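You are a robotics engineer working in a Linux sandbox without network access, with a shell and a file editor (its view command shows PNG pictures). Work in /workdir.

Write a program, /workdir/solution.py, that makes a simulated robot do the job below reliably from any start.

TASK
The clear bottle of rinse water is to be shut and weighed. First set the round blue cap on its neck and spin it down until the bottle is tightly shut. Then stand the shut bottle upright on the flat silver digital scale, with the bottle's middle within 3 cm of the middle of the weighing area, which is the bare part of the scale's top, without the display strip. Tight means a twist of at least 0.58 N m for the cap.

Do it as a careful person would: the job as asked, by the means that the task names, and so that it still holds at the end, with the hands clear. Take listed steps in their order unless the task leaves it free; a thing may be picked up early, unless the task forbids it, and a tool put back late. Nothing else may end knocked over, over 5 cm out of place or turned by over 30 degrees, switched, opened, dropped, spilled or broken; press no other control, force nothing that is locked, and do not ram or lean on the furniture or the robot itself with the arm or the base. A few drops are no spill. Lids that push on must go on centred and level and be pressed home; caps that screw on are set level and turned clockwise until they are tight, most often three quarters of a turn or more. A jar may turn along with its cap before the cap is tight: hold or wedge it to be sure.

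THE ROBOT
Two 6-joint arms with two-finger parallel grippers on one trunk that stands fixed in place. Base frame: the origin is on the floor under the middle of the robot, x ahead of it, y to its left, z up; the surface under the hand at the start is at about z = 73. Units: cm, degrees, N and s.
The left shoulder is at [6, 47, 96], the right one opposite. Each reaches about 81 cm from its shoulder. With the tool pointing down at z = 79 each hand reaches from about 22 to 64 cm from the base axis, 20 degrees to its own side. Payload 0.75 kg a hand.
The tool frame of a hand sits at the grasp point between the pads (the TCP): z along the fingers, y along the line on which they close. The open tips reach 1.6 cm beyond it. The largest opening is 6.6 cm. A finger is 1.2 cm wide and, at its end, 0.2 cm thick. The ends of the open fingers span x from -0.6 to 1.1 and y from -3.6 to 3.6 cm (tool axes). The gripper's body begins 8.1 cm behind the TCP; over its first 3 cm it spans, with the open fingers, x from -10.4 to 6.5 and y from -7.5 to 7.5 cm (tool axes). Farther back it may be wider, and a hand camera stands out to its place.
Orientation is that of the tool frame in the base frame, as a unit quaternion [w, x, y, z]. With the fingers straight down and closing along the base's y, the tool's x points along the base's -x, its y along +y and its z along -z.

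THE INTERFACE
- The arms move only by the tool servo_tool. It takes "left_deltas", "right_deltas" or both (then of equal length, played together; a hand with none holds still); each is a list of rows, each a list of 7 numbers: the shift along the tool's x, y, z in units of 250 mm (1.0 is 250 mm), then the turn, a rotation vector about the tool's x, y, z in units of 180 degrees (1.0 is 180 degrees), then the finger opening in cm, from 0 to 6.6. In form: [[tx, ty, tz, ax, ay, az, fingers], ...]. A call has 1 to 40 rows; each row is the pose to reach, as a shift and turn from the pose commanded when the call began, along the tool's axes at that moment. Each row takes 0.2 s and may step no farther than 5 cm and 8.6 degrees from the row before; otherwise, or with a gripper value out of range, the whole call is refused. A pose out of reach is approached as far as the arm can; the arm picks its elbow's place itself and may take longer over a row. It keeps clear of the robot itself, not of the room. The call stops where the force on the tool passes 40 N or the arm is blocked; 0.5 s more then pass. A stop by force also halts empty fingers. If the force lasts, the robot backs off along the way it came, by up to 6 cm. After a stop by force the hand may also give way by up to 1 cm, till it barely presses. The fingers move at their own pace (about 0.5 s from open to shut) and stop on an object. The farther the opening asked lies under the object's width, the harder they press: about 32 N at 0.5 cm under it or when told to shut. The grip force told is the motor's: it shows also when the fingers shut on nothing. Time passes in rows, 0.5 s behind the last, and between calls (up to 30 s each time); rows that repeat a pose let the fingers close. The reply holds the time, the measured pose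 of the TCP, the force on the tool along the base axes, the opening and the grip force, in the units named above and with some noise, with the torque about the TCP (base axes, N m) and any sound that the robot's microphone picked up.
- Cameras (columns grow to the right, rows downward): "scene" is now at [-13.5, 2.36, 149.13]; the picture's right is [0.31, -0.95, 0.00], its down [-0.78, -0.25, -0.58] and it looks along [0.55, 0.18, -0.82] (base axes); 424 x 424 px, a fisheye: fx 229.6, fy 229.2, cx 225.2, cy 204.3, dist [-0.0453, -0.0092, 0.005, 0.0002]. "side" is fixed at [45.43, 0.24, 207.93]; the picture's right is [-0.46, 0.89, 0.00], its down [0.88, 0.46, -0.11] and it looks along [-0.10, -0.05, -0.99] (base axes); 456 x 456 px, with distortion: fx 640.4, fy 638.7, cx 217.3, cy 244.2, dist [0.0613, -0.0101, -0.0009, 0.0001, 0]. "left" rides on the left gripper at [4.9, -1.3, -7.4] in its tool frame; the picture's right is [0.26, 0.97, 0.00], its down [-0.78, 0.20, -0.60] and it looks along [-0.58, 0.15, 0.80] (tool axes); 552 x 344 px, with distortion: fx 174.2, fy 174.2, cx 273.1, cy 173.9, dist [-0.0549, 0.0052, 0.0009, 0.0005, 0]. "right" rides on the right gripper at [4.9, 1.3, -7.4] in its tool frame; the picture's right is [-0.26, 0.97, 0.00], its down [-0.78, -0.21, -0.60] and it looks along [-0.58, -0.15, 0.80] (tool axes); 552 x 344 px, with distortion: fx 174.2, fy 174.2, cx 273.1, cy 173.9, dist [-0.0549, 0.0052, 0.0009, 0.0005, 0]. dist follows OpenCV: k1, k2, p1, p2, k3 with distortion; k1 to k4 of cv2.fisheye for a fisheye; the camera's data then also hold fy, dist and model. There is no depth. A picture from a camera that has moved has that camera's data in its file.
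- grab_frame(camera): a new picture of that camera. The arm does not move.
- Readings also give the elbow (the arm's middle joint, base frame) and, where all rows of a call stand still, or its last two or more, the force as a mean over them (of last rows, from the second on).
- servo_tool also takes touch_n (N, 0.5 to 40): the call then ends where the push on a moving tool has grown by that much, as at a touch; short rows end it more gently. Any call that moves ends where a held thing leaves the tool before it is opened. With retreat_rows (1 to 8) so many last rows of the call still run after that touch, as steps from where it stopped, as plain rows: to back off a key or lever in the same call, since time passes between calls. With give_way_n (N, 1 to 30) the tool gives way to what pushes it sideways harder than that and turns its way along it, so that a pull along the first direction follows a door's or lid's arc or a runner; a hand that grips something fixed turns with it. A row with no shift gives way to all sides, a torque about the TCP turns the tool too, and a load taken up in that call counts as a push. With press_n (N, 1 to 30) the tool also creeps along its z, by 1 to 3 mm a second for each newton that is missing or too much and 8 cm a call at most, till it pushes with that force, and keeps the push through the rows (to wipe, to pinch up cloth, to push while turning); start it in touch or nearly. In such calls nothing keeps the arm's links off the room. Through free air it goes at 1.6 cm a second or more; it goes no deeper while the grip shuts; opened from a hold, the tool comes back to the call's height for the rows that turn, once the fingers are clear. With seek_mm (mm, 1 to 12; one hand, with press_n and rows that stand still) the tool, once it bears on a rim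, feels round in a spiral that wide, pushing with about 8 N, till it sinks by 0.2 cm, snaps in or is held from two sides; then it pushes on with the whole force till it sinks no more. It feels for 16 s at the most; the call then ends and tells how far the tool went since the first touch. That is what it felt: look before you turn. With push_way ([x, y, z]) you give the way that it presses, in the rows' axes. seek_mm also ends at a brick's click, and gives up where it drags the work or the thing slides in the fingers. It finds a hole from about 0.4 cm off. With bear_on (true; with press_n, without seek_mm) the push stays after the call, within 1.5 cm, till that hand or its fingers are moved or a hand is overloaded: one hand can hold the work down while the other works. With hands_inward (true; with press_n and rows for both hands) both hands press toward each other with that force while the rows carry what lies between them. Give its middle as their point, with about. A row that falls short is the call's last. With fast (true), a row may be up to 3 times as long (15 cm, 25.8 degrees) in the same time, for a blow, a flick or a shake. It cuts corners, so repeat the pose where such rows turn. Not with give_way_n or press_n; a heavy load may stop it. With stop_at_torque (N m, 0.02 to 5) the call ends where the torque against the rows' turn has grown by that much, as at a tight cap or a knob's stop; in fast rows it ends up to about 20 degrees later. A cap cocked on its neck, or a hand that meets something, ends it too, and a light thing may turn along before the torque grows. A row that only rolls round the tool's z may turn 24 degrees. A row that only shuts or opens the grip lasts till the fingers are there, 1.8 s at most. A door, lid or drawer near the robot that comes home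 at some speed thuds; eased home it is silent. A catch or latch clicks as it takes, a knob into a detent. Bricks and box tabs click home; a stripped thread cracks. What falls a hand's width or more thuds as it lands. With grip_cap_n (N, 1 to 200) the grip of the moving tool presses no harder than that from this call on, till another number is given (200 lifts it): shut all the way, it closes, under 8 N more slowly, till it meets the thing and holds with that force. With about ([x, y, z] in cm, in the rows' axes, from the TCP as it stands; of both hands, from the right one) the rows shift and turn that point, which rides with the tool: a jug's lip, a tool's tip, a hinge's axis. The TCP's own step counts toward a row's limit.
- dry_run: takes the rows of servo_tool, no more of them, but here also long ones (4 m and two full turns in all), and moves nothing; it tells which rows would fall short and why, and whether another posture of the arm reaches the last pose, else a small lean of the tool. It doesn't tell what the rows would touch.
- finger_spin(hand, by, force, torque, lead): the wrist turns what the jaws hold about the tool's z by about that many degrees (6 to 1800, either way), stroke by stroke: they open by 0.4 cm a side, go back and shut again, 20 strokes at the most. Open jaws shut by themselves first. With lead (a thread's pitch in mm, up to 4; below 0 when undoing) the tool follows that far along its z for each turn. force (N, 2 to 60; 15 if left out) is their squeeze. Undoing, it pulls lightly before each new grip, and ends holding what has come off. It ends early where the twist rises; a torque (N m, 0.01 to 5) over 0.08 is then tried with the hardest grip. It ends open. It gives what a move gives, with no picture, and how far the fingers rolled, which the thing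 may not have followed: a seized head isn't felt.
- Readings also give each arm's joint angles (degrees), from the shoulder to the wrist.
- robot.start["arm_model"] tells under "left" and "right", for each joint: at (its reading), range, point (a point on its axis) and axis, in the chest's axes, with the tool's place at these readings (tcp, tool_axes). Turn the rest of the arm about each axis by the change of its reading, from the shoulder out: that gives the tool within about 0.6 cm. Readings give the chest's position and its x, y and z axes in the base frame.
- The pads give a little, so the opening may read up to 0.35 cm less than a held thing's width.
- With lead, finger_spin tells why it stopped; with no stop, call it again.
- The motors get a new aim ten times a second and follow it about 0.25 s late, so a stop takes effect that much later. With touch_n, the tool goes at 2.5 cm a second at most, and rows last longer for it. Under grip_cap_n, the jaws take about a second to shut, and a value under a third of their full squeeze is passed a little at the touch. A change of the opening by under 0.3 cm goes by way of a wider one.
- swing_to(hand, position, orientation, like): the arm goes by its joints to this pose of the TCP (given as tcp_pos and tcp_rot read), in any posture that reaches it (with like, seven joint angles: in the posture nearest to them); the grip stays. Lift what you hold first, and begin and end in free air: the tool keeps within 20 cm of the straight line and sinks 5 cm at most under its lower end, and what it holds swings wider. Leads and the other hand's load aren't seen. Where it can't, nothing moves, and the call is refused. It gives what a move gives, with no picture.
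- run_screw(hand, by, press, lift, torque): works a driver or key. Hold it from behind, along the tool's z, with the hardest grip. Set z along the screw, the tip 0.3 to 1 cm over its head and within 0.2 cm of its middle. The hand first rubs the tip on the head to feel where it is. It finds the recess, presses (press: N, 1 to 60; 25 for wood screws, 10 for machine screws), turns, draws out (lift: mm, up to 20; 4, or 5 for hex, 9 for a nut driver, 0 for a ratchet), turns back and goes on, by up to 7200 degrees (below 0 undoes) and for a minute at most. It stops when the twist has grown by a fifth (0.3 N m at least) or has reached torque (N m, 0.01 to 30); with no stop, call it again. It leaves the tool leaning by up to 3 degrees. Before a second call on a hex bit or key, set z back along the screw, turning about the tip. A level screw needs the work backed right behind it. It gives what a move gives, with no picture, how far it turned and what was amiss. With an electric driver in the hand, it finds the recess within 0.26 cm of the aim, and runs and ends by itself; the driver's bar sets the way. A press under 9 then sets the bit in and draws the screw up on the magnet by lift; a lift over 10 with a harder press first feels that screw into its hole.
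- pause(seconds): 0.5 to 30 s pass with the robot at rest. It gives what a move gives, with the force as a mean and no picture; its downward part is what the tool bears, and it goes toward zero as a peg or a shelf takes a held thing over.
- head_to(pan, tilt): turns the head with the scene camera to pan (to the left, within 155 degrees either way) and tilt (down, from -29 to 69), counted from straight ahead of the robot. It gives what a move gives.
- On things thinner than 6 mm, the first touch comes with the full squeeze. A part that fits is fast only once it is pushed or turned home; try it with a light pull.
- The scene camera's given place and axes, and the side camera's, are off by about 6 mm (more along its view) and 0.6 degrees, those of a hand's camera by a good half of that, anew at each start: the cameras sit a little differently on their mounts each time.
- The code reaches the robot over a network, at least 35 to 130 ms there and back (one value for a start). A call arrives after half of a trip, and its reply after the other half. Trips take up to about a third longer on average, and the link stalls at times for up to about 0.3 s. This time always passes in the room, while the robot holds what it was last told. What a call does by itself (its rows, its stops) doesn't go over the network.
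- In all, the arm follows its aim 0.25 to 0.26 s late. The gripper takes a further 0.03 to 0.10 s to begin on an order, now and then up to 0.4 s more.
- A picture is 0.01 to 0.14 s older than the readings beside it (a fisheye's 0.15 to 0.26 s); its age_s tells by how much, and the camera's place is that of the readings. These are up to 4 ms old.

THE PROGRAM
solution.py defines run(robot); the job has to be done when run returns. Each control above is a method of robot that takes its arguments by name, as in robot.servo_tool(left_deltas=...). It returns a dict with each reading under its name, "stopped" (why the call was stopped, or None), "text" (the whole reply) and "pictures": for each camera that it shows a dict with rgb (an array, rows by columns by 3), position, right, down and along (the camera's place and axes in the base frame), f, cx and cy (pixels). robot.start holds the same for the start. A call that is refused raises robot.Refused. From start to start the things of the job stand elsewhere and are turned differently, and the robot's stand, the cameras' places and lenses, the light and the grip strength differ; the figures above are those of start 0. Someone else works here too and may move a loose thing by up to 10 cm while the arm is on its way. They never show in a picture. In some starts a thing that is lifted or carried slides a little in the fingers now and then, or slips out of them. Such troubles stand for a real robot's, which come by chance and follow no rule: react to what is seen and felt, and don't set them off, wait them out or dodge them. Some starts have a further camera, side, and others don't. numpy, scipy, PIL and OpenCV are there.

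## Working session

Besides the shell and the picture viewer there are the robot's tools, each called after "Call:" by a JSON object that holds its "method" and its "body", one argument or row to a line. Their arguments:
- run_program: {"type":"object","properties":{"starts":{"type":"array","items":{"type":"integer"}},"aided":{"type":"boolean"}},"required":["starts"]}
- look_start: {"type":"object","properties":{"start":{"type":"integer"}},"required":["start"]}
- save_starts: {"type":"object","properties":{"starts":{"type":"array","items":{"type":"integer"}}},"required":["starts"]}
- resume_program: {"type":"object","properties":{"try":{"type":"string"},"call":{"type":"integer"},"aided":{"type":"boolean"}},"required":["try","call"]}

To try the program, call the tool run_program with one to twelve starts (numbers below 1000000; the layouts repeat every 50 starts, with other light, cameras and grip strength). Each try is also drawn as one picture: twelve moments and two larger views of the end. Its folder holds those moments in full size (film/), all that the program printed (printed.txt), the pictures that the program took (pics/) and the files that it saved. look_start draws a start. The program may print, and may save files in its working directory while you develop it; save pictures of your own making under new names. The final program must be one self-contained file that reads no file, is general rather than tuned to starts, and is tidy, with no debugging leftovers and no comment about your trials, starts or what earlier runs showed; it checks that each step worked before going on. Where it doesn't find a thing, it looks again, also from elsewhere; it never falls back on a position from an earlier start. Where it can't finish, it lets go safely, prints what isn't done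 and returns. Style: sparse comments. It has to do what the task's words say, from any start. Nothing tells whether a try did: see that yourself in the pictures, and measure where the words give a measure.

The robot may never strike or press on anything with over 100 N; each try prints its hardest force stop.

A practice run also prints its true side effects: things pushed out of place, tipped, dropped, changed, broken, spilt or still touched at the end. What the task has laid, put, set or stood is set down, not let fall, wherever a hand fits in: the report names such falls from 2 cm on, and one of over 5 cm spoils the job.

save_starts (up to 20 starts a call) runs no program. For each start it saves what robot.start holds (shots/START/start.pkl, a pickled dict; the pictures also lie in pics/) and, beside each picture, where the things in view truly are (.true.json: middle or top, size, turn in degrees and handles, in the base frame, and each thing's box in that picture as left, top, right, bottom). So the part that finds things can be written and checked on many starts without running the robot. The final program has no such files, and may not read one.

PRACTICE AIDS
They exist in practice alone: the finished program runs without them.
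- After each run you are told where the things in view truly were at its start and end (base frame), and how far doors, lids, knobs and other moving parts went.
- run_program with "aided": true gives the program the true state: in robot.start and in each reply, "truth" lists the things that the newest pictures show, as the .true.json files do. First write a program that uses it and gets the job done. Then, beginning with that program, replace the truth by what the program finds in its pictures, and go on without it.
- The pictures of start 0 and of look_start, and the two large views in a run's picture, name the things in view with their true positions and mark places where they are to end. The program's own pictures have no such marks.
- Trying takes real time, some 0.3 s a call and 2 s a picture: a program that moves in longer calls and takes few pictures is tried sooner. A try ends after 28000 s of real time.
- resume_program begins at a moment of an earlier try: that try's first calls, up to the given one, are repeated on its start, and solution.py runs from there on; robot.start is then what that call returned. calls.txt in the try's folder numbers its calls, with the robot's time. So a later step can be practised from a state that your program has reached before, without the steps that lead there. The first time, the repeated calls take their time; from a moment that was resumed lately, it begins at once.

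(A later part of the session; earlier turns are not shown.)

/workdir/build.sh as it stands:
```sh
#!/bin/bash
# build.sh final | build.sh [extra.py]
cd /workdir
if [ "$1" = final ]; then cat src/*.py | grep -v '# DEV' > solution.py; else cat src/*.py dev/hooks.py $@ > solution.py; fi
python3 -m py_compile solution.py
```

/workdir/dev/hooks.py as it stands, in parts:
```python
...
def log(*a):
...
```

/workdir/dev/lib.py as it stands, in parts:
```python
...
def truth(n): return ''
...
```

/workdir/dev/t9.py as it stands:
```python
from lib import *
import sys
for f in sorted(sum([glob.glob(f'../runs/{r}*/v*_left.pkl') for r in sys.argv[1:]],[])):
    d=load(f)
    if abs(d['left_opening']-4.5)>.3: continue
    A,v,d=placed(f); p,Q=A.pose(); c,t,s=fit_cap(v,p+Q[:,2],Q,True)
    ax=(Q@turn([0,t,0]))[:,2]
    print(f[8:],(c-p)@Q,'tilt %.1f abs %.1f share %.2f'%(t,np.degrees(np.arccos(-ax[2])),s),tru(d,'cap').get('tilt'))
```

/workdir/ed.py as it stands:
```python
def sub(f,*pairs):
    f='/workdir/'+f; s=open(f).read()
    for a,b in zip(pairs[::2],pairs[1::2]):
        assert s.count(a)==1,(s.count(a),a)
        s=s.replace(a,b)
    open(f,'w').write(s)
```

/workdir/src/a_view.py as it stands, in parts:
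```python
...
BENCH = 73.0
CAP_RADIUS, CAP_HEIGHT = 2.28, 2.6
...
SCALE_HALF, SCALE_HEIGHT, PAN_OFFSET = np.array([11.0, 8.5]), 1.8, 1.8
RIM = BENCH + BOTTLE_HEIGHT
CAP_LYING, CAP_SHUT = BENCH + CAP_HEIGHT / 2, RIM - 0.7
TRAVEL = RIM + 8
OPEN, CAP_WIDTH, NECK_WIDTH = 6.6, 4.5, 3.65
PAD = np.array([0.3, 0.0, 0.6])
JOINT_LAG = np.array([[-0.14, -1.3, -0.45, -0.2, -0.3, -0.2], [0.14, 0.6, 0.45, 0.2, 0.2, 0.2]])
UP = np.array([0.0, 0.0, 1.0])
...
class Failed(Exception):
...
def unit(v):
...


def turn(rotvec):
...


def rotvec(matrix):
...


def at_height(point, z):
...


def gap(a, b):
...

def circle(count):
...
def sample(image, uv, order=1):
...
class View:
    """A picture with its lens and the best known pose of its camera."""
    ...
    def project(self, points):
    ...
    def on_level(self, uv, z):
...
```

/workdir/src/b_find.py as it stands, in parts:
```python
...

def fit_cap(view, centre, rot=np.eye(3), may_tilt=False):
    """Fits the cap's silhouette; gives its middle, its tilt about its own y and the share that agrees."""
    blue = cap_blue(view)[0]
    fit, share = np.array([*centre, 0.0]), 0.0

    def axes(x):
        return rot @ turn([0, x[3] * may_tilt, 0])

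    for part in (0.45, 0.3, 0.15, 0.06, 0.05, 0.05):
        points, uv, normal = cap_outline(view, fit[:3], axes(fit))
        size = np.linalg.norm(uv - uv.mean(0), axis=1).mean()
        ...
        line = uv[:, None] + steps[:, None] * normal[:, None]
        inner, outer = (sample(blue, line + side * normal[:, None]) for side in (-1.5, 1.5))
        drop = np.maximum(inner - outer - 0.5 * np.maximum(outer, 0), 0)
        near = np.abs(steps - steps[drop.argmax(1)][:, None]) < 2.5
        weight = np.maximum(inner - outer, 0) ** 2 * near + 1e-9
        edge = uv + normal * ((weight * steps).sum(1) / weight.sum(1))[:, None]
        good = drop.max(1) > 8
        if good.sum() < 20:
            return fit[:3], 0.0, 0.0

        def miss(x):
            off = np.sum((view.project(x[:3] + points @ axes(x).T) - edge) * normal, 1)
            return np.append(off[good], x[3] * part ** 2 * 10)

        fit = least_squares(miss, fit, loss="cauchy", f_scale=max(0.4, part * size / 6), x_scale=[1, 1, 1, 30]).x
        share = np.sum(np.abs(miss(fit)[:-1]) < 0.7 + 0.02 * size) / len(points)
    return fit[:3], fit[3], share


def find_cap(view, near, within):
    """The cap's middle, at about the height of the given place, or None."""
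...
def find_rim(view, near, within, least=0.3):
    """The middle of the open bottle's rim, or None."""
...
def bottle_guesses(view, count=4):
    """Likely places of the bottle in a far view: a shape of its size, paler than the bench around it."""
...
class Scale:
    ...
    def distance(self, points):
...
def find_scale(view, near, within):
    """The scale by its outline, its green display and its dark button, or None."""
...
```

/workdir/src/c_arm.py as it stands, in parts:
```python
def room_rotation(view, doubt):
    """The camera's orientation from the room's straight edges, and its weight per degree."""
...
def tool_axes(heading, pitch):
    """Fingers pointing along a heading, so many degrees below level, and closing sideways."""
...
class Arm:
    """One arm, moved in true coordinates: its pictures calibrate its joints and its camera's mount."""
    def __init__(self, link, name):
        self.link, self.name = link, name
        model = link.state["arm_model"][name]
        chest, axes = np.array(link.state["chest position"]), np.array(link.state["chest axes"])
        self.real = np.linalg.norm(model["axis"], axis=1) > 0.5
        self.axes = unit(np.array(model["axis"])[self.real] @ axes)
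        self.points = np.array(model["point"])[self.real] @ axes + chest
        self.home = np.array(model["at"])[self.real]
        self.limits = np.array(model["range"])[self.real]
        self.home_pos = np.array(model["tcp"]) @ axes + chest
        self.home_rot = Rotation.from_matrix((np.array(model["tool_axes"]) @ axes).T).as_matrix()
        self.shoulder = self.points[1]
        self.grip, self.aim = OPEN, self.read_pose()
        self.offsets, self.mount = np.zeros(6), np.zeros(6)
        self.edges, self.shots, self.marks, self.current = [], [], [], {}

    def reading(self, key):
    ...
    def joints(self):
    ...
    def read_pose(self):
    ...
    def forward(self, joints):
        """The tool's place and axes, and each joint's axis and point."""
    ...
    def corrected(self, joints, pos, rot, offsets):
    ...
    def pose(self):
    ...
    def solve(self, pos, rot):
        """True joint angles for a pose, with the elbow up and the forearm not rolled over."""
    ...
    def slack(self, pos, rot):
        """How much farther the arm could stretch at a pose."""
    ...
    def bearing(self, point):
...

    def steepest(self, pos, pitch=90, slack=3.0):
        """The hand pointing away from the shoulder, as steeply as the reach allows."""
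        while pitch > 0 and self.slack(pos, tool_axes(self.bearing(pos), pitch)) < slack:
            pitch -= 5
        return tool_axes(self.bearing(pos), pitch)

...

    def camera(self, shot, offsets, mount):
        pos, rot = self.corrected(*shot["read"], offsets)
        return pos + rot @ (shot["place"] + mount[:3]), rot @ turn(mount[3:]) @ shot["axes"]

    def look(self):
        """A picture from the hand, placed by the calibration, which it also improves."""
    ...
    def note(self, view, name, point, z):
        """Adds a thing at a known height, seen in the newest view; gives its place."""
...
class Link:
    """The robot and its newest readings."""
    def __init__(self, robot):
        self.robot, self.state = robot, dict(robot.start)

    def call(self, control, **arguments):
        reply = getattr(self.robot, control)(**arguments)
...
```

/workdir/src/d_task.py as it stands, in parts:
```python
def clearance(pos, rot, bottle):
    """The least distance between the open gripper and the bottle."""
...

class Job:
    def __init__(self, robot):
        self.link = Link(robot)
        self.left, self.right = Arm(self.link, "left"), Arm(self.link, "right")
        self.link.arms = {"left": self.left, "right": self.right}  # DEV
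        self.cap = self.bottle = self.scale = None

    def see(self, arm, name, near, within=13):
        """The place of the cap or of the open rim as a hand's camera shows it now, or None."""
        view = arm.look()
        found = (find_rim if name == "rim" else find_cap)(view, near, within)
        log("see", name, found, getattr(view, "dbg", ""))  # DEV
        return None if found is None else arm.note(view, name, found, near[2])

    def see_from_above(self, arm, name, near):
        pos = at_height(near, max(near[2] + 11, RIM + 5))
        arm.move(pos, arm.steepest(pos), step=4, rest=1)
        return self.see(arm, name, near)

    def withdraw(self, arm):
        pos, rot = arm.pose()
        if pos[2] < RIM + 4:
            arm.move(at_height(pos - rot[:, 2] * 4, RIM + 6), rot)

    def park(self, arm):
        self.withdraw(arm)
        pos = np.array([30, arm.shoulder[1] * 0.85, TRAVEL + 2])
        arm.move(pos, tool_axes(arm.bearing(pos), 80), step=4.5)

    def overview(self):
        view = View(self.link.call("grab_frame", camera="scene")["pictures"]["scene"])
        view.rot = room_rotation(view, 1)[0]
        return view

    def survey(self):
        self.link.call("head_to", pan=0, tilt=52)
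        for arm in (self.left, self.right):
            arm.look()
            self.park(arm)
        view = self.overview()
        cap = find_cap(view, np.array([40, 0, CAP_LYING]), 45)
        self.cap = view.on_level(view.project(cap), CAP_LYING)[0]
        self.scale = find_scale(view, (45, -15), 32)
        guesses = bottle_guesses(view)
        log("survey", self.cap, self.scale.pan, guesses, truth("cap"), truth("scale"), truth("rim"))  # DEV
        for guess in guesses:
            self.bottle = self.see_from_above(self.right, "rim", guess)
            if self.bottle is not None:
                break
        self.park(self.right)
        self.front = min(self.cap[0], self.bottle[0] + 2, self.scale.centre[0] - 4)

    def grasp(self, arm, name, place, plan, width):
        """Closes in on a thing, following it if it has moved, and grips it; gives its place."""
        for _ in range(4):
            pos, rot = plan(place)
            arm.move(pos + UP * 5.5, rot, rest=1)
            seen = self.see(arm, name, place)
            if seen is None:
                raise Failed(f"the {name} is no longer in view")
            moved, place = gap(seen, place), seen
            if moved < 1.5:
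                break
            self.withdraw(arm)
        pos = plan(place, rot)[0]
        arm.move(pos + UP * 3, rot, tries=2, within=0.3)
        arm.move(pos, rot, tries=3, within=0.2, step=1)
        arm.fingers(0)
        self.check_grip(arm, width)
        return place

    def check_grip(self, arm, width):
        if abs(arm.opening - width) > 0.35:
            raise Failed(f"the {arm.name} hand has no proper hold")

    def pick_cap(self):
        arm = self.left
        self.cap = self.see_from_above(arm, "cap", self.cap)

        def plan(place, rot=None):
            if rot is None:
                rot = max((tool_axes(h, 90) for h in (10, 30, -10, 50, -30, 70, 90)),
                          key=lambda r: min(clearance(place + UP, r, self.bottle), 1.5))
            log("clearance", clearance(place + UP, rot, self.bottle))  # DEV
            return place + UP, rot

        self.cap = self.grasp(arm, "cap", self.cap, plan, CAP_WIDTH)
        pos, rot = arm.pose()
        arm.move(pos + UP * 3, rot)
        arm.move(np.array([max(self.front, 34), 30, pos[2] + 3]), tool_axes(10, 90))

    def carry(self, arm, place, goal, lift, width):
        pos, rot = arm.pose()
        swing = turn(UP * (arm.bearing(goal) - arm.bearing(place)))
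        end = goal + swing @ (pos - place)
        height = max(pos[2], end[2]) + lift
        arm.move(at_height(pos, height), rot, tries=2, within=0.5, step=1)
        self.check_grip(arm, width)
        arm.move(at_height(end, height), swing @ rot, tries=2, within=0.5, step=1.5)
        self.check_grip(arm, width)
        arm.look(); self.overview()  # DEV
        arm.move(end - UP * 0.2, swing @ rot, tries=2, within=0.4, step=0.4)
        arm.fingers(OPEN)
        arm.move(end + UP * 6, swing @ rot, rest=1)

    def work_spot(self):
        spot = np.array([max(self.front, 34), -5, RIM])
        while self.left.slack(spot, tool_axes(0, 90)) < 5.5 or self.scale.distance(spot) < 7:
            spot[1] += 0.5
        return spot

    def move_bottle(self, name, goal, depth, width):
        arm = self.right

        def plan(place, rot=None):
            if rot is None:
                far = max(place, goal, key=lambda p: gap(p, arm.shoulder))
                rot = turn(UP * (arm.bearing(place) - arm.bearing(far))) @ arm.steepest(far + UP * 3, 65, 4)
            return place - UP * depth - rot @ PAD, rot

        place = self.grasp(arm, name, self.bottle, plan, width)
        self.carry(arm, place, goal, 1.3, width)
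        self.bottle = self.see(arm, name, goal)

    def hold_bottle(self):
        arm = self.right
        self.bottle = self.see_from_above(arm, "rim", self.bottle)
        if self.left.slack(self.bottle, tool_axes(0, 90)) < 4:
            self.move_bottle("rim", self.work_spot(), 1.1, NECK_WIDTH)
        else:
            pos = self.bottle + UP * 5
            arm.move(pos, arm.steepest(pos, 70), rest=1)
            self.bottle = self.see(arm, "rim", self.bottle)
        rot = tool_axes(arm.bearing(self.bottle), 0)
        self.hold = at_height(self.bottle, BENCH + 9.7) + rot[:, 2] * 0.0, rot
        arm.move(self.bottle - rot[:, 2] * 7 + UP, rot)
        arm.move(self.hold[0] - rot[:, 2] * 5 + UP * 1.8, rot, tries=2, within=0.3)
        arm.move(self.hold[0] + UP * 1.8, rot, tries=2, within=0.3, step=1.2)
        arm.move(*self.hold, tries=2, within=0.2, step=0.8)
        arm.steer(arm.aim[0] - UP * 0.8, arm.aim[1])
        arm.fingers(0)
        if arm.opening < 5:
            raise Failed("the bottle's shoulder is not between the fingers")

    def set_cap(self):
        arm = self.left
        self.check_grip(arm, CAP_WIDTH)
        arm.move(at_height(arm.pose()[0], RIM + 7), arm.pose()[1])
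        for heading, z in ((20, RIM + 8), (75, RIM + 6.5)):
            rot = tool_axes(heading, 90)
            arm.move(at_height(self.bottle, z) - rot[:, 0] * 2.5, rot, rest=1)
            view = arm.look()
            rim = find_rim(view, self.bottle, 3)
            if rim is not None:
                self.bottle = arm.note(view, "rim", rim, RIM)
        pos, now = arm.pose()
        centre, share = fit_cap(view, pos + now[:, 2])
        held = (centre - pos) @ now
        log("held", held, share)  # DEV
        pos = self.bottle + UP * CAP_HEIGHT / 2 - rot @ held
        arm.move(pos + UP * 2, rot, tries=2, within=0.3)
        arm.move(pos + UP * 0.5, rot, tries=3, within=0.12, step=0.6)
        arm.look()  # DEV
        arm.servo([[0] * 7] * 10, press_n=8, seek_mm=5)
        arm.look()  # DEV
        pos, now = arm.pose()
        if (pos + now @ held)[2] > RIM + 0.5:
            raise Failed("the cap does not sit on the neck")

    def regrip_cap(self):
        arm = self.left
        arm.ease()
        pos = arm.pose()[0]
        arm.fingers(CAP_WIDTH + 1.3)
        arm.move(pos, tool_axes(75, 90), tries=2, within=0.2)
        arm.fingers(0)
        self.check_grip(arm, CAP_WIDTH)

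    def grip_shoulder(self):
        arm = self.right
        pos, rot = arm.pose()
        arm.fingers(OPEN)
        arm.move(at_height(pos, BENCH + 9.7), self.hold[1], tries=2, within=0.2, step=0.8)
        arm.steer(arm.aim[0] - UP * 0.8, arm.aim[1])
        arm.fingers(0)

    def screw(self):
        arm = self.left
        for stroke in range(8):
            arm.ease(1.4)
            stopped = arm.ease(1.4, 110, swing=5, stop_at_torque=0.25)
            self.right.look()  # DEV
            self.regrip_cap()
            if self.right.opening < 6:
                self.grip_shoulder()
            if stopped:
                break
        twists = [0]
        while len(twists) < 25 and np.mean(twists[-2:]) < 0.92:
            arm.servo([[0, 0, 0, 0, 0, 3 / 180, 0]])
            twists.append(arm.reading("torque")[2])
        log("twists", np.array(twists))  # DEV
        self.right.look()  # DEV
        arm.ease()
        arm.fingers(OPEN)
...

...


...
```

View /tmp/m.png

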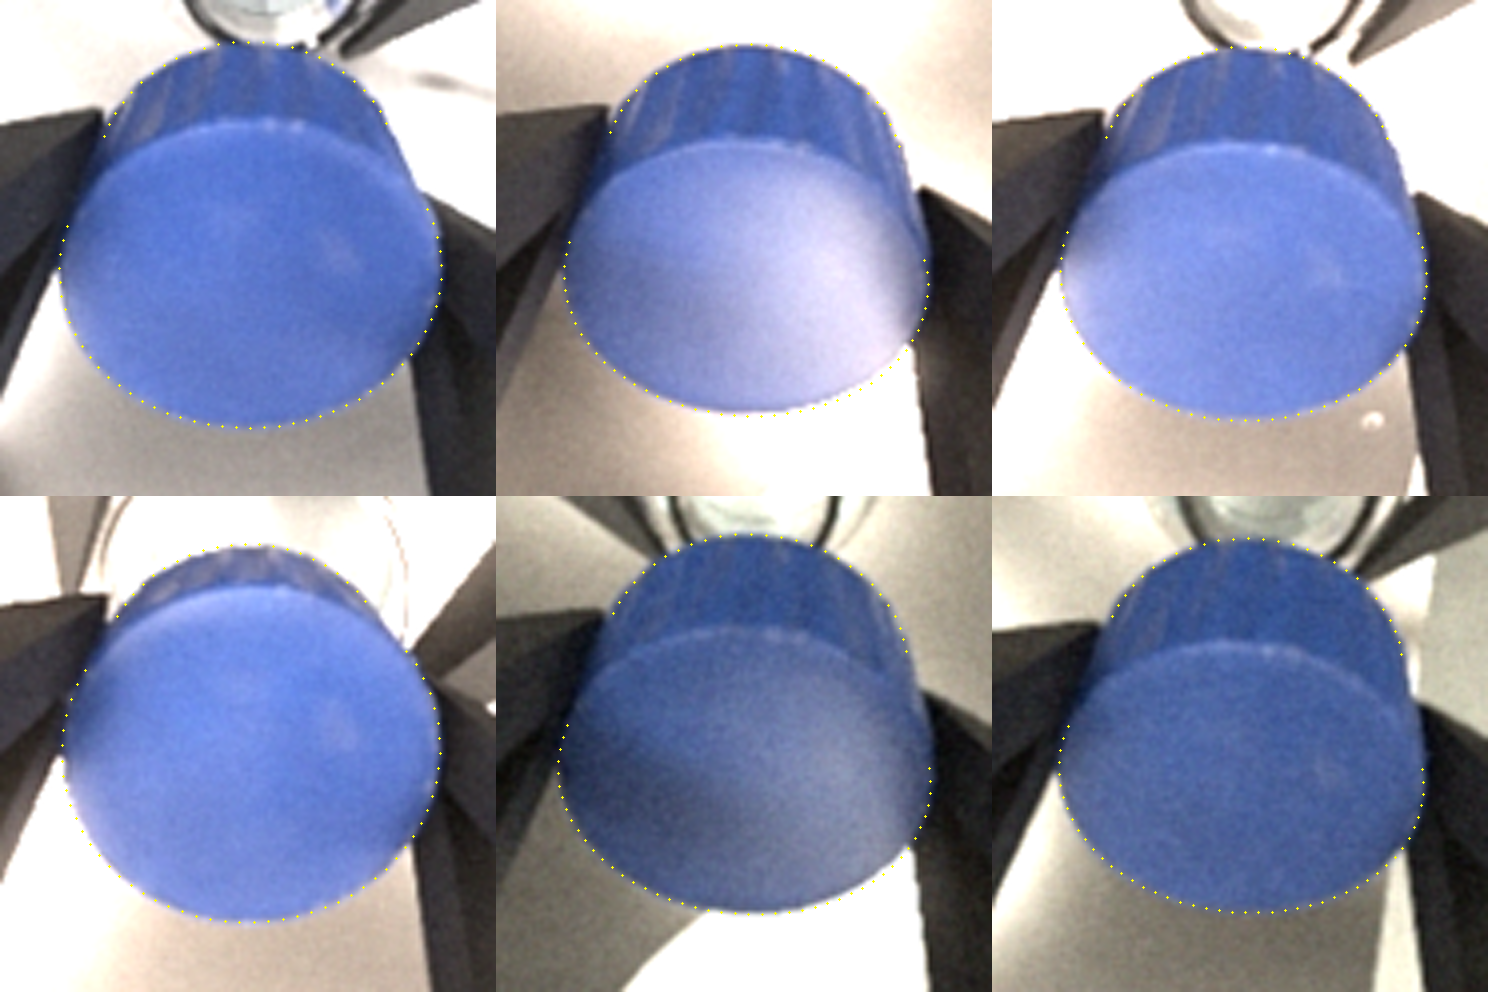

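```bash
cd /workdir && python3 - <<'EOF'
from ed import sub
sub('src/b_find.py','''def fit_cap(view, centre, rot=np.eye(3), may_tilt=False):
    """Fits the cap's silhouette; gives its middle, its tilt about its own y and the share that agrees."""
''','''def cap_crease(view, centre, rot):
    """Points where a held cap's top meets its wall, with the pixels they show at and the way across."""
    ring = circle(120)
    points = ring[ring[:, 0] > 0.8] * (CAP_RADIUS - 0.0) - UP * CAP_HEIGHT / 2
    uv = view.project(centre + points @ rot.T)
    wall = view.project(centre + (points + UP * CAP_HEIGHT) @ rot.T) - uv
    steps = np.arange(-10, min(10, np.linalg.norm(wall, axis=1).mean() - 5), 0.1)
    shade = sample(view.rgb[..., 2], uv[:, None] + steps[:, None] * unit(wall)[:, None]).mean(0)
    return points, uv + steps[gaussian_filter(shade, 8, order=1).argmin()] * unit(wall), unit(wall)


def fit_cap(view, centre, rot=np.eye(3), held=False):
    """Fits the cap's outline; gives its middle, a held cap's tilt between the pads and the share that agrees."""
''','x[3] * may_tilt','x[3] * held','''            return fit[:3], 0.0, 0.0

        def miss(x):
            off = np.sum((view.project(x[:3] + points @ axes(x).T) - edge) * normal, 1)
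            return np.append(off[good], x[3] * part ** 2 * 10)
''','''            return fit[:3], 0.0, 0.0
        parts = [(points[good], edge[good], normal[good])]
        if held and part < 0.2:
            parts.append(cap_crease(view, fit[:3], axes(fit)))
        points, edge, normal = map(np.vstack, zip(*parts))

        def miss(x):
            off = np.sum((view.project(x[:3] + points @ axes(x).T) - edge) * normal, 1)
            return np.append(off, x[3] * part ** 2 * 10)
''','''np.sum(np.abs(miss(fit)[:-1]) < 0.7 + 0.02 * size) / len(points)''','''np.sum(np.abs(miss(fit)[:good.sum()]) < 0.7 + 0.02 * size) / len(good)''')
EOF
cd dev; python3 t9.py 011 009 005 006 | cut -c1-100
```

```text
005_start0/v014_left.pkl [-0.09  0.34  0.85] tilt 0.5 abs 0.1 share 0.93 1
005_start0/v017_left.pkl [-0.07  0.36  0.87] tilt 0.4 abs 1.7 share 1.00 1
005_start0/v062_left.pkl [-0.13  0.35  0.88] tilt 0.1 abs 0.5 share 1.00 0
005_start0/v065_left.pkl [-0.04  0.33  0.89] tilt 0.3 abs 0.8 share 1.00 0
006_start0/v014_left.pkl [-0.05  0.02  0.78] tilt 0.3 abs 0.1 share 0.88 0
006_start0/v017_left.pkl [-0.02  0.05  0.82] tilt 0.1 abs 2.2 share 1.00 2
006_start0/v058_left.pkl [-0.06  0.05  0.78] tilt -0.4 abs 0.8 share 1.00 1
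006_start0/v061_left.pkl [0.02 0.04 0.76] tilt -0.3 abs 0.3 share 1.00 0
006_start0/v068_left.pkl [-0.    0.05  0.78] tilt -0.3 abs 0.7 share 1.00 0
006_start0/v070_left.pkl [0.01 0.04 0.82] tilt -0.1 abs 0.5 share 1.00 0
006_start0/v072_left.pkl [0.01 0.07 0.8 ] tilt -0.1 abs 0.5 share 1.00 0
006_start0/v074_left.pkl [0.01 0.06 0.81] tilt -0.1 abs 0.6 share 1.00 0
006_start0/v076_left.pkl [0.01 0.05 0.83] tilt -0.1 abs 1.1 share 1.00 1
006_start0/v078_left.pkl [-0.    0.04  0.83] tilt -0.3 abs 1.2 share 1.00 1
006_start0/v080_left.pkl [0.   0.04 0.83] tilt -0.4 abs 1.3 share 1.00 1
006_start0/v082_left.pkl [-0.01  0.    0.8 ] tilt -0.3 abs 1.3 share 1.00 1
006_start0/v084_left.pkl [-0.03  0.05  0.81] tilt -0.5 abs 1.3 share 1.00 1
006_start0/v086_left.pkl [-0.06  0.02  0.78] tilt -0.4 abs 1.5 share 1.00 1
006_start0/v088_left.pkl [-0.07  0.02  0.77] tilt -1.4 abs 2.7 share 1.00 1
009_start0/v045_left.pkl [-0.05  0.04  0.96] tilt -0.4 abs 0.4 share 1.00 0
009_start0/v047_left.pkl [-0.01  0.03  0.93] tilt -0.6 abs 0.9 share 1.00 1
009_start0/v052_left.pkl [-0.    0.04  0.93] tilt -0.5 abs 0.6 share 1.00 0
009_start0/v054_left.pkl [-0.    0.04  0.94] tilt -0.9 abs 1.1 share 1.00 1
011_start0/v049_left.pkl [-0.01  0.01  0.76] tilt -0.4 abs 0.2 share 1.00 0
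011_start0/v051_left.pkl [0.02 0.02 0.7 ] tilt -0.5 abs 0.9 share 1.00 0
011_start0/v056_left.pkl [0.03 0.08 0.72] tilt -0.4 abs 0.6 share 1.00 1
011_start0/v058_left.pkl [0.06 0.03 0.72] tilt -1.2 abs 3.6 share 1.00 4
011_start1/v031_left.pkl [-0.16 -0.09  0.81] tilt 0.2 abs 0.2 share 0.99 0
011_start1/v033_left.pkl [-0.11 -0.13  0.79] tilt -0.0 abs 0.3 share 1.00 0
011_start1/v036_left.pkl [-0.1  -0.13  0.83] tilt -0.1 abs 0.4 share 1.00 0
011_start1/v038_left.pkl [-0.16 -0.17  0.79] tilt -0.2 abs 1.6 share 1.00 1
011_start2/v048_left.pkl [-0.18  0.02  0.9 ] tilt 5.4 abs 5.2 share 0.85 5
011_start2/v050_left.pkl [-0.12 -0.02  0.94] tilt 5.2 abs 5.2 share 0.91 6
011_start2/v055_left.pkl [-0.18  0.03  0.91] tilt 5.2 abs 5.1 share 0.95 6
011_start2/v057_left.pkl [-0.09 -0.02  0.71] tilt -7.6 abs 6.4 share 0.88 7
011_start3/v045_left.pkl [-0.07  0.    0.99] tilt 5.4 abs 5.2 share 0.89 6
011_start3/v047_left.pkl [-0.07  0.11  1.22] tilt 8.7 abs 8.8 share 1.00 9
011_start3/v051_left.pkl [-0.03  0.07  1.23] tilt 8.4 abs 8.6 share 1.00 10
011_start3/v053_left.pkl [-0.05  0.11  1.12] tilt -1.4 abs 0.6 share 1.00 0
```

```bash
cd /workdir && python3 - <<'EOF'
from ed import sub
s=open('src/c_arm.py').read()
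a=s.index("    def steepest(self"); b=s.index("    def camera(self")
s=s[:a]+'''    def steepest(self, point, back=0.0, pitch=90, slack=3.0):
        """The hand pointing at a point from the shoulder's side, as steeply as the reach allows."""
        for pitch in range(pitch, 15, -5):
            rot = tool_axes(self.bearing(point), pitch)
            if self.slack(point - rot[:, 2] * back, rot) > slack:
                return rot
        raise Failed(f"the {self.name} arm can't reach that far")

    def guess_aim(self):
        """Works the commanded pose out from the strain on the soft joints."""
        _, _, axes, points = self.forward(self.joints)
        strain = np.sum(axes * np.cross(self.reading("force"), points[4] - points), 1) / 100
        self.aim = self.corrected(self.joints, *self.read_pose(), strain / JOINT_STIFFNESS)

    def servo(self, rows, **options):
        rows = np.array(rows, float)
        reply = self.link.call("servo_tool", **{f"{self.name}_deltas": rows.tolist()}, **options)
        pos, rot = self.aim
        self.aim = pos + rot @ rows[-1, :3] * 25, rot @ turn(rows[-1, 3:6] * 180)
        if reply["stopped"]:
            for arm in self.link.arms.values():
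                arm.guess_aim()
        elif "out of reach" in reply["text"]:
            self.guess_aim()
            return "out of reach"
        elif "press_n" in options:
            self.guess_aim()
        return reply["stopped"]

    def steer(self, pos, rot, step=3.0, swing=8.0, rest=0, **options):
        """Leads the commanded pose to a new one, on an arc about the shoulder."""
        start, axes = self.aim[0] - self.shoulder, self.aim[1]
        sweep = self.bearing(pos) - self.bearing(self.aim[0])
        back = turn(-UP * sweep)
        way, spin = back @ (pos - self.shoulder) - start, rotvec(back @ rot @ axes.T)
        length = np.hypot(np.linalg.norm(way), np.radians(sweep) * max(gap(pos, self.shoulder), gap(start, UP)))
        count = int(np.clip(np.ceil(max(length / step, np.linalg.norm(spin + UP * sweep) / swing)), 1, 40 - rest))
        rows = []
        for t in np.arange(1, count + 1) / count:
            swung = turn(UP * sweep * t)
            shift, twist = (swung @ (start + way * t) - start) @ axes, rotvec(axes.T @ swung @ turn(spin * t) @ axes)
            rows.append([*(shift / 25), *(twist / 180), self.grip])
        return self.servo(rows + rows[-1:] * rest, **options)

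    def move(self, pos, rot, tries=1, within=0.15, **options):
        """Goes to a true pose, aiming beyond it by what the joints' friction will hold back."""
        goal_pos, goal_rot = self.corrected(self.solve(pos, rot), pos, rot, -self.offsets)
        goal = self.solve(goal_pos, goal_rot)
        for done in range(tries):
            now_pos, now_rot = self.read_pose()
            way, spin = goal_pos - now_pos, rotvec(goal_rot @ now_rot.T)
            if done and np.linalg.norm(way) < within and np.linalg.norm(spin) < 1:
                break
            now = self.solve(now_pos, now_rot)
            strain = self.solve(*self.aim) - now
            lag = np.clip(strain, *JOINT_LAG)
            if np.abs(strain - lag).max() < 1:
                self.aim = self.corrected(now, now_pos, now_rot, lag)
            last = min(1, 4 / (np.linalg.norm(way) + 1e-9))
            travel = goal - self.solve(goal_pos - way * last, turn(-spin * last) @ goal_rot)
            lag = np.clip(lag + 4 * travel, *JOINT_LAG)
            stopped = self.steer(*self.corrected(goal, goal_pos, goal_rot, lag), **options)
            if stopped:
                raise Failed(f"the {self.name} arm stopped: {stopped}")
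        log("move", self.name, pos, "err", self.pose()[0] - pos, rotvec(self.pose()[1] @ rot.T), "slack", self.slack(pos, rot))  # DEV

    def ease(self, lean=0.0, roll=0.0, **options):
        """Takes the strain off the joints, but for a lean downward from the shoulder, and rolls the tool."""
        pos, rot = self.read_pose()
        lag = JOINT_LAG.mean(0) + [0, lean, 0, 0, 0, 0]
        return self.steer(*self.corrected(self.joints, pos, rot @ turn(UP * roll), lag), **options)

    def fingers(self, opening):
        self.grip = opening
        self.servo([[0] * 6 + [opening]])

    def holds(self, width):
        return self.grip == 0 and abs(self.opening - width) < 0.35

'''+s[b:]
s=s.replace("        self.grip, self.aim = OPEN, self.read_pose()\n","        self.grip = OPEN\n        self.guess_aim()\n")
s=s.replace("        self.robot, self.state = robot, dict(robot.start)\n","        self.robot, self.state = robot, dict(robot.start)\n        self.arms = {name: Arm(self, name) for name in (\"left\", \"right\")}\n")
open('src/c_arm.py','w').write(s)
sub('src/a_view.py','JOINT_LAG =','JOINT_STIFFNESS = 2.4\nJOINT_LAG =','CAP_LYING, CAP_SHUT = BENCH + CAP_HEIGHT / 2, RIM - 0.7','CAP_LYING, CAP_LOOSE, CAP_SHUT = BENCH + CAP_HEIGHT / 2, RIM - 0.25, RIM - 0.7')
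s=open('src/d_task.py').read()
s=s[:s.index("class Job")]+'''class Job:
    def __init__(self, robot):
        self.link = Link(robot)
        self.left, self.right = self.link.arms.values()
        self.cap = self.bottle = self.scale = None
        self.front = np.inf
        self.turned = None

    def see(self, arm, name, near, within=13):
        """The place of the cap or of the open rim as a hand's camera shows it now, or None."""
        view = arm.look()
        found = (find_rim if name == "rim" else find_cap)(view, near, within)
        log("see", name, found, getattr(view, "dbg", ""))  # DEV
        return None if found is None else arm.note(view, name, found, near[2])

    def see_from_above(self, arm, name, near, within=13):
        back = max(12, RIM + 7 - near[2])
        rot = arm.steepest(near, back, 85)
        arm.move(at_height(near - rot[:, 2] * back, max(near[2] - rot[2, 2] * back, RIM + 6)), rot, step=4, rest=1)
        return self.see(arm, name, near, within)

    def withdraw(self, arm):
        pos, rot = arm.pose()
        if pos[2] < RIM + 4:
            arm.move(pos + UP * 4, rot)
            arm.move(at_height(pos - rot[:, 2] * 4, RIM + 6), rot)

    def park(self, arm):
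        self.withdraw(arm)
        pos = np.array([38, arm.shoulder[1] * 0.77, TRAVEL + 2])
        if np.linalg.norm(arm.pose()[0] - pos) > 2:
            arm.move(pos, tool_axes(arm.bearing(pos), 85), step=4.5)

    def overview(self):
        view = View(self.link.call("grab_frame", camera="scene")["pictures"]["scene"])
        view.rot = room_rotation(view, 1)[0]
        return view

    def locate_scale(self, view):
        self.scale = find_scale(view, (45, -15), 32)
        log("scale", self.scale and self.scale.pan, view.dbg, truth("scale"))  # DEV
        if self.scale is None:
            raise Failed("the scale was not found")

    def locate_cap(self, view):
        cap = find_cap(view, np.array([40, 0, CAP_LYING]), 45)
        if cap is not None:
            self.cap = self.see_from_above(self.left, "cap", view.on_level(view.project(cap), CAP_LYING)[0])
        if cap is None or self.cap is None:
            raise Failed("the cap was not found")

    def locate_bottle(self, view, name, z):
        for guess in ([] if self.bottle is None else [self.bottle]) + bottle_guesses(view):
            found = self.see_from_above(self.right, name, at_height(guess, z))
            if found is not None:
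                self.bottle = found
                return
        raise Failed("the bottle was not found")

    def close_in(self, arm, name, place, plan):
        """Brings the hand just over a thing, following it if it has moved; gives its place and the grasp."""
        for _ in range(4):
            offset, rot = plan(place)
            arm.move(place + offset + UP * 5.5, rot, rest=1)
            seen = self.see(arm, name, place)
            if seen is not None and gap(seen, place) < 1.5:
                return seen, seen + offset, rot
            self.withdraw(arm)
            place = self.see_from_above(arm, name, place if seen is None else seen)
            if place is None:
                break
        raise Failed(f"the {name} went out of view")

    def grasp(self, arm, name, place, plan, width):
        place, pos, rot = self.close_in(arm, name, place, plan)
        arm.move(pos + UP * 3, rot, tries=2, within=0.3)
        arm.move(pos, rot, tries=3, within=0.2, step=1)
        arm.fingers(0)
        self.check_grip(arm, width)
        return place

    def check_grip(self, arm, width):
        if not arm.holds(width):
            raise Failed(f"the {arm.name} hand has no proper hold")

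    def held_cap(self, arm, view):
        """Where the cap sits in the fingers, and its axes, in tool axes."""
        pos, rot = arm.pose()
        centre, tilt, share = fit_cap(view, pos + rot[:, 2], rot, held=True)
        log("held", (centre - pos) @ rot, tilt, share)  # DEV
        if share < 0.6:
            raise Failed("the cap is not properly in the fingers")
        return (centre - pos) @ rot, turn([0, tilt, 0])

    def pick_cap(self):
        arm = self.left

        def plan(place):
            rot = max((tool_axes(h, 90) for h in (10, 30, -10, 50, -30, 70, 90)),
                      key=lambda r: min(clearance(place + UP, r, self.bottle), 1.5))
            log("clearance", clearance(place + UP, rot, self.bottle))  # DEV
            return UP * 0.9, rot

        self.cap = self.grasp(arm, "cap", self.cap, plan, CAP_WIDTH)
        pos, rot = arm.pose()
        arm.move(pos + UP * 2.5, rot)
        arm.move(np.array([max(self.front, 34), 30, pos[2] + 2.5]), tool_axes(10, 90))

    def carry(self, arm, place, goal, lift, width):
        pos, rot = arm.pose()
        swing = turn(UP * (arm.bearing(goal) - arm.bearing(place)))
        end = goal + swing @ (pos - place)
        height = max(pos[2], end[2]) + lift
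        arm.move(at_height(pos, height), rot, tries=2, within=0.5, step=1)
        self.check_grip(arm, width)
        arm.look()  # DEV
        arm.move(at_height(end, height), swing @ rot, tries=2, within=0.5, step=1.5)
        self.check_grip(arm, width)
        arm.look(); self.overview()  # DEV
        arm.move(end - UP * 0.2, swing @ rot, tries=2, within=0.4, step=0.4)
        arm.look()  # DEV
        arm.fingers(OPEN)
        arm.move(end + UP * 6, swing @ rot, rest=1)

    def work_spot(self):
        spot = np.array([max(self.front, 34), -5, RIM])
        while self.left.slack(spot, tool_axes(0, 90)) < 7 or self.scale.distance(spot) < 7:
            spot[1] += 0.5
        return spot

    def move_bottle(self, name, goal, depth, width):
        arm = self.right

        def plan(place):
            far = max(place, goal, key=lambda p: gap(p, arm.shoulder))
            rot = turn(UP * (arm.bearing(place) - arm.bearing(far))) @ arm.steepest(far + UP * 3, 0, 70, 4)
            return -UP * depth - rot @ PAD, rot

        self.bottle = self.grasp(arm, name, self.bottle, plan, width)
        self.carry(arm, self.bottle, goal, 1.3, width)
        self.bottle = goal

    def hold_bottle(self):
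        arm = self.right
        name = "rim" if self.turned is None else "cap"
        self.bottle = self.close_in(arm, name, self.bottle, lambda p: (0 * p, arm.steepest(p + UP * 5, 0, 70)))[0]
        rot = tool_axes(arm.bearing(self.bottle), 0)
        pos = at_height(self.bottle, BENCH + 11.5)
        arm.move(pos - rot[:, 2] * 7 + UP * 4, rot)
        arm.move(pos - rot[:, 2] * 4.5, rot, tries=2, within=0.3)
        arm.move(pos, rot, step=1.2)
        arm.move(pos - UP * 1.4, rot, tries=2, within=0.25, step=0.8)
        self.grip_shoulder()

    def grip_shoulder(self):
        """The body is too wide for the jaws, so they bear down on the shoulder and pinch it there."""
        arm = self.right
        arm.grip = 0
        arm.servo([[0] * 6 + [OPEN]] * 8 + [[0] * 7] * 3, press_n=10, push_way=[1, 0, 0], bear_on=True)
        if arm.opening < 5.6:
            raise Failed("the bottle's shoulder is not between the fingers")

    def set_cap(self):
        arm = self.left
        self.check_grip(arm, CAP_WIDTH)
        arm.move(at_height(arm.pose()[0], RIM + 7), arm.pose()[1])
        level = tool_axes(75, 90)
        for attempt in range(5):
            arm.move(self.bottle + UP * 7 - level[:, 0] * 3, level, rest=1)
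            view = arm.look()
            rim = find_rim(view, self.bottle, 3)
            if rim is None:
                raise Failed("the rim is not in view")
            self.bottle = arm.note(view, "rim", rim, RIM)
            for over in (2.5, 1.4, 0.5):
                held, tilt = self.held_cap(arm, view)
                rot = level @ tilt.T
                arm.move(self.bottle + UP * (CAP_HEIGHT / 2 + over) - rot @ held, rot, step=1.5, rest=1)
                view = arm.look()
            arm.servo([[0] * 7] * 10, press_n=8, seek_mm=5)
            held, tilt = self.held_cap(arm, arm.look())
            pos, rot = arm.pose()
            if (pos + rot @ held)[2] < CAP_LOOSE + 0.6:
                self.turned = 0
                return
            arm.move(pos + UP * 3, rot)
        raise Failed("the cap does not go onto the neck")

    def regrip_cap(self):
        arm = self.left
        arm.ease()
        arm.fingers(CAP_WIDTH + 1.5)
        pos, rot = arm.pose()
        centre = fit_cap(arm.look(), pos - UP)[0]
        log("cap at", centre, centre - pos)  # DEV
        arm.move(centre + UP * 1.0, tool_axes(75, 90), tries=3, within=0.2)
        arm.fingers(0)
        self.check_grip(arm, CAP_WIDTH)
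        if self.right.opening < 6.1:
            self.grip_shoulder()

    def screw(self):
        arm = self.left
        for stroke in range(8):
            self.regrip_cap()
            arm.ease(1.3)
            before = arm.joints[5]
            stopped = arm.ease(1.3, 110, swing=5, stop_at_torque=0.25)
            self.turned += before - arm.joints[5]
            if stopped:
                break
        self.regrip_cap()
        twists = [0]
        while len(twists) < 25 and np.mean(twists[-2:]) < 0.92:
            arm.servo([[0, 0, 0, 0, 0, 3 / 180, 0]])
            twists.append(arm.reading("torque")[2])
        log("twists", self.turned, np.array(twists))  # DEV
        arm.ease()
        self.right.look()  # DEV

    def let_go(self):
        for arm in (self.right, self.left):
            arm.guess_aim()
            arm.ease()
            arm.fingers(OPEN)
            pos, rot = arm.pose()
            if rot[2, 2] > -0.3:
                arm.move(pos + UP * 0.7, rot)
                arm.move(pos + UP * 0.7 - rot[:, 2] * 7, rot, step=1.5)
        for arm in (self.left, self.right):
            self.park(arm)

    def shut(self):
        view = self.overview()
        self.locate_scale(view)
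        self.locate_bottle(view, "rim", RIM)
        self.park(self.right)
        self.locate_cap(view)
        self.front = min(self.front, self.cap[0], self.bottle[0] + 2, self.scale.centre[0] - 4)
        self.pick_cap()
        self.locate_bottle(self.overview(), "rim", RIM)
        if self.left.slack(self.bottle, tool_axes(0, 90)) < 5:
            self.move_bottle("rim", self.work_spot(), 1.1, NECK_WIDTH)
        self.hold_bottle()
        self.set_cap()
        self.screw()
        self.let_go()

    def weigh(self):
        view = self.overview()
        self.locate_scale(view)
        self.locate_bottle(view, "cap", CAP_SHUT)
        self.move_bottle("cap", at_height(self.scale.pan, CAP_SHUT + SCALE_HEIGHT), 0.2, CAP_WIDTH)
        self.see_from_above(self.right, "cap", self.bottle)
        self.park(self.right)
        self.overview()


def run(robot):
    job = Job(robot)
    job.link.call("head_to", pan=0, tilt=52)
    for arm in (job.left, job.right):
        arm.look()
        job.park(arm)
    try:
        job.shut()
        job.weigh()
    except Failed as trouble:
        print(trouble)
        job.left.look(); job.right.look(); job.overview()
'''
open('src/d_task.py','w').write(s)
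EOF
cat > rep.py <<'EOF'
import sys,glob,re,pickle,numpy as np
def T(d,n):
    for t in d.get('truth') or []:
        if t['name']==n: return t
for r in sorted(sum([glob.glob(f'/workdir/runs/{a}*') for a in sys.argv[1:]],[]),key=lambda r:(r.split('_')[0],int(r.split('start')[-1]))):
    L=[re.sub(r'\[ ','[',re.sub(' +',' ',l.rstrip())) for l in open(r+'/log.txt')]
    print('==',r.split('/')[-1],open(r+'/printed.txt').read().strip()[-600:].replace('\n',' / '))
    for i,l in enumerate(L):
        if 'seek_mm' in l:
            pre=[k for k in L[:i] if ' pic ' in k][-1]; post=[k for k in L[i:] if ' pic ' in k][:1]
            print('  seek',pre.replace('pic left ',''),'->',post and post[0].split('left')[-1],'STOP' if 'stopped' in l else '',l.split('touch:')[-1] if 'touch:' in l else '')
        if 'bear_on' in l: print('  hold',l.split('{')[0],l.split('}')[1].split('|')[0])
        if l.startswith('twists'): print('  '+l, 'right',L[i-1].split('|')[1],[k for k in L[i:] if ' pic ' in k][:1])
EOF
./build.sh
```

```text
(no output)
```

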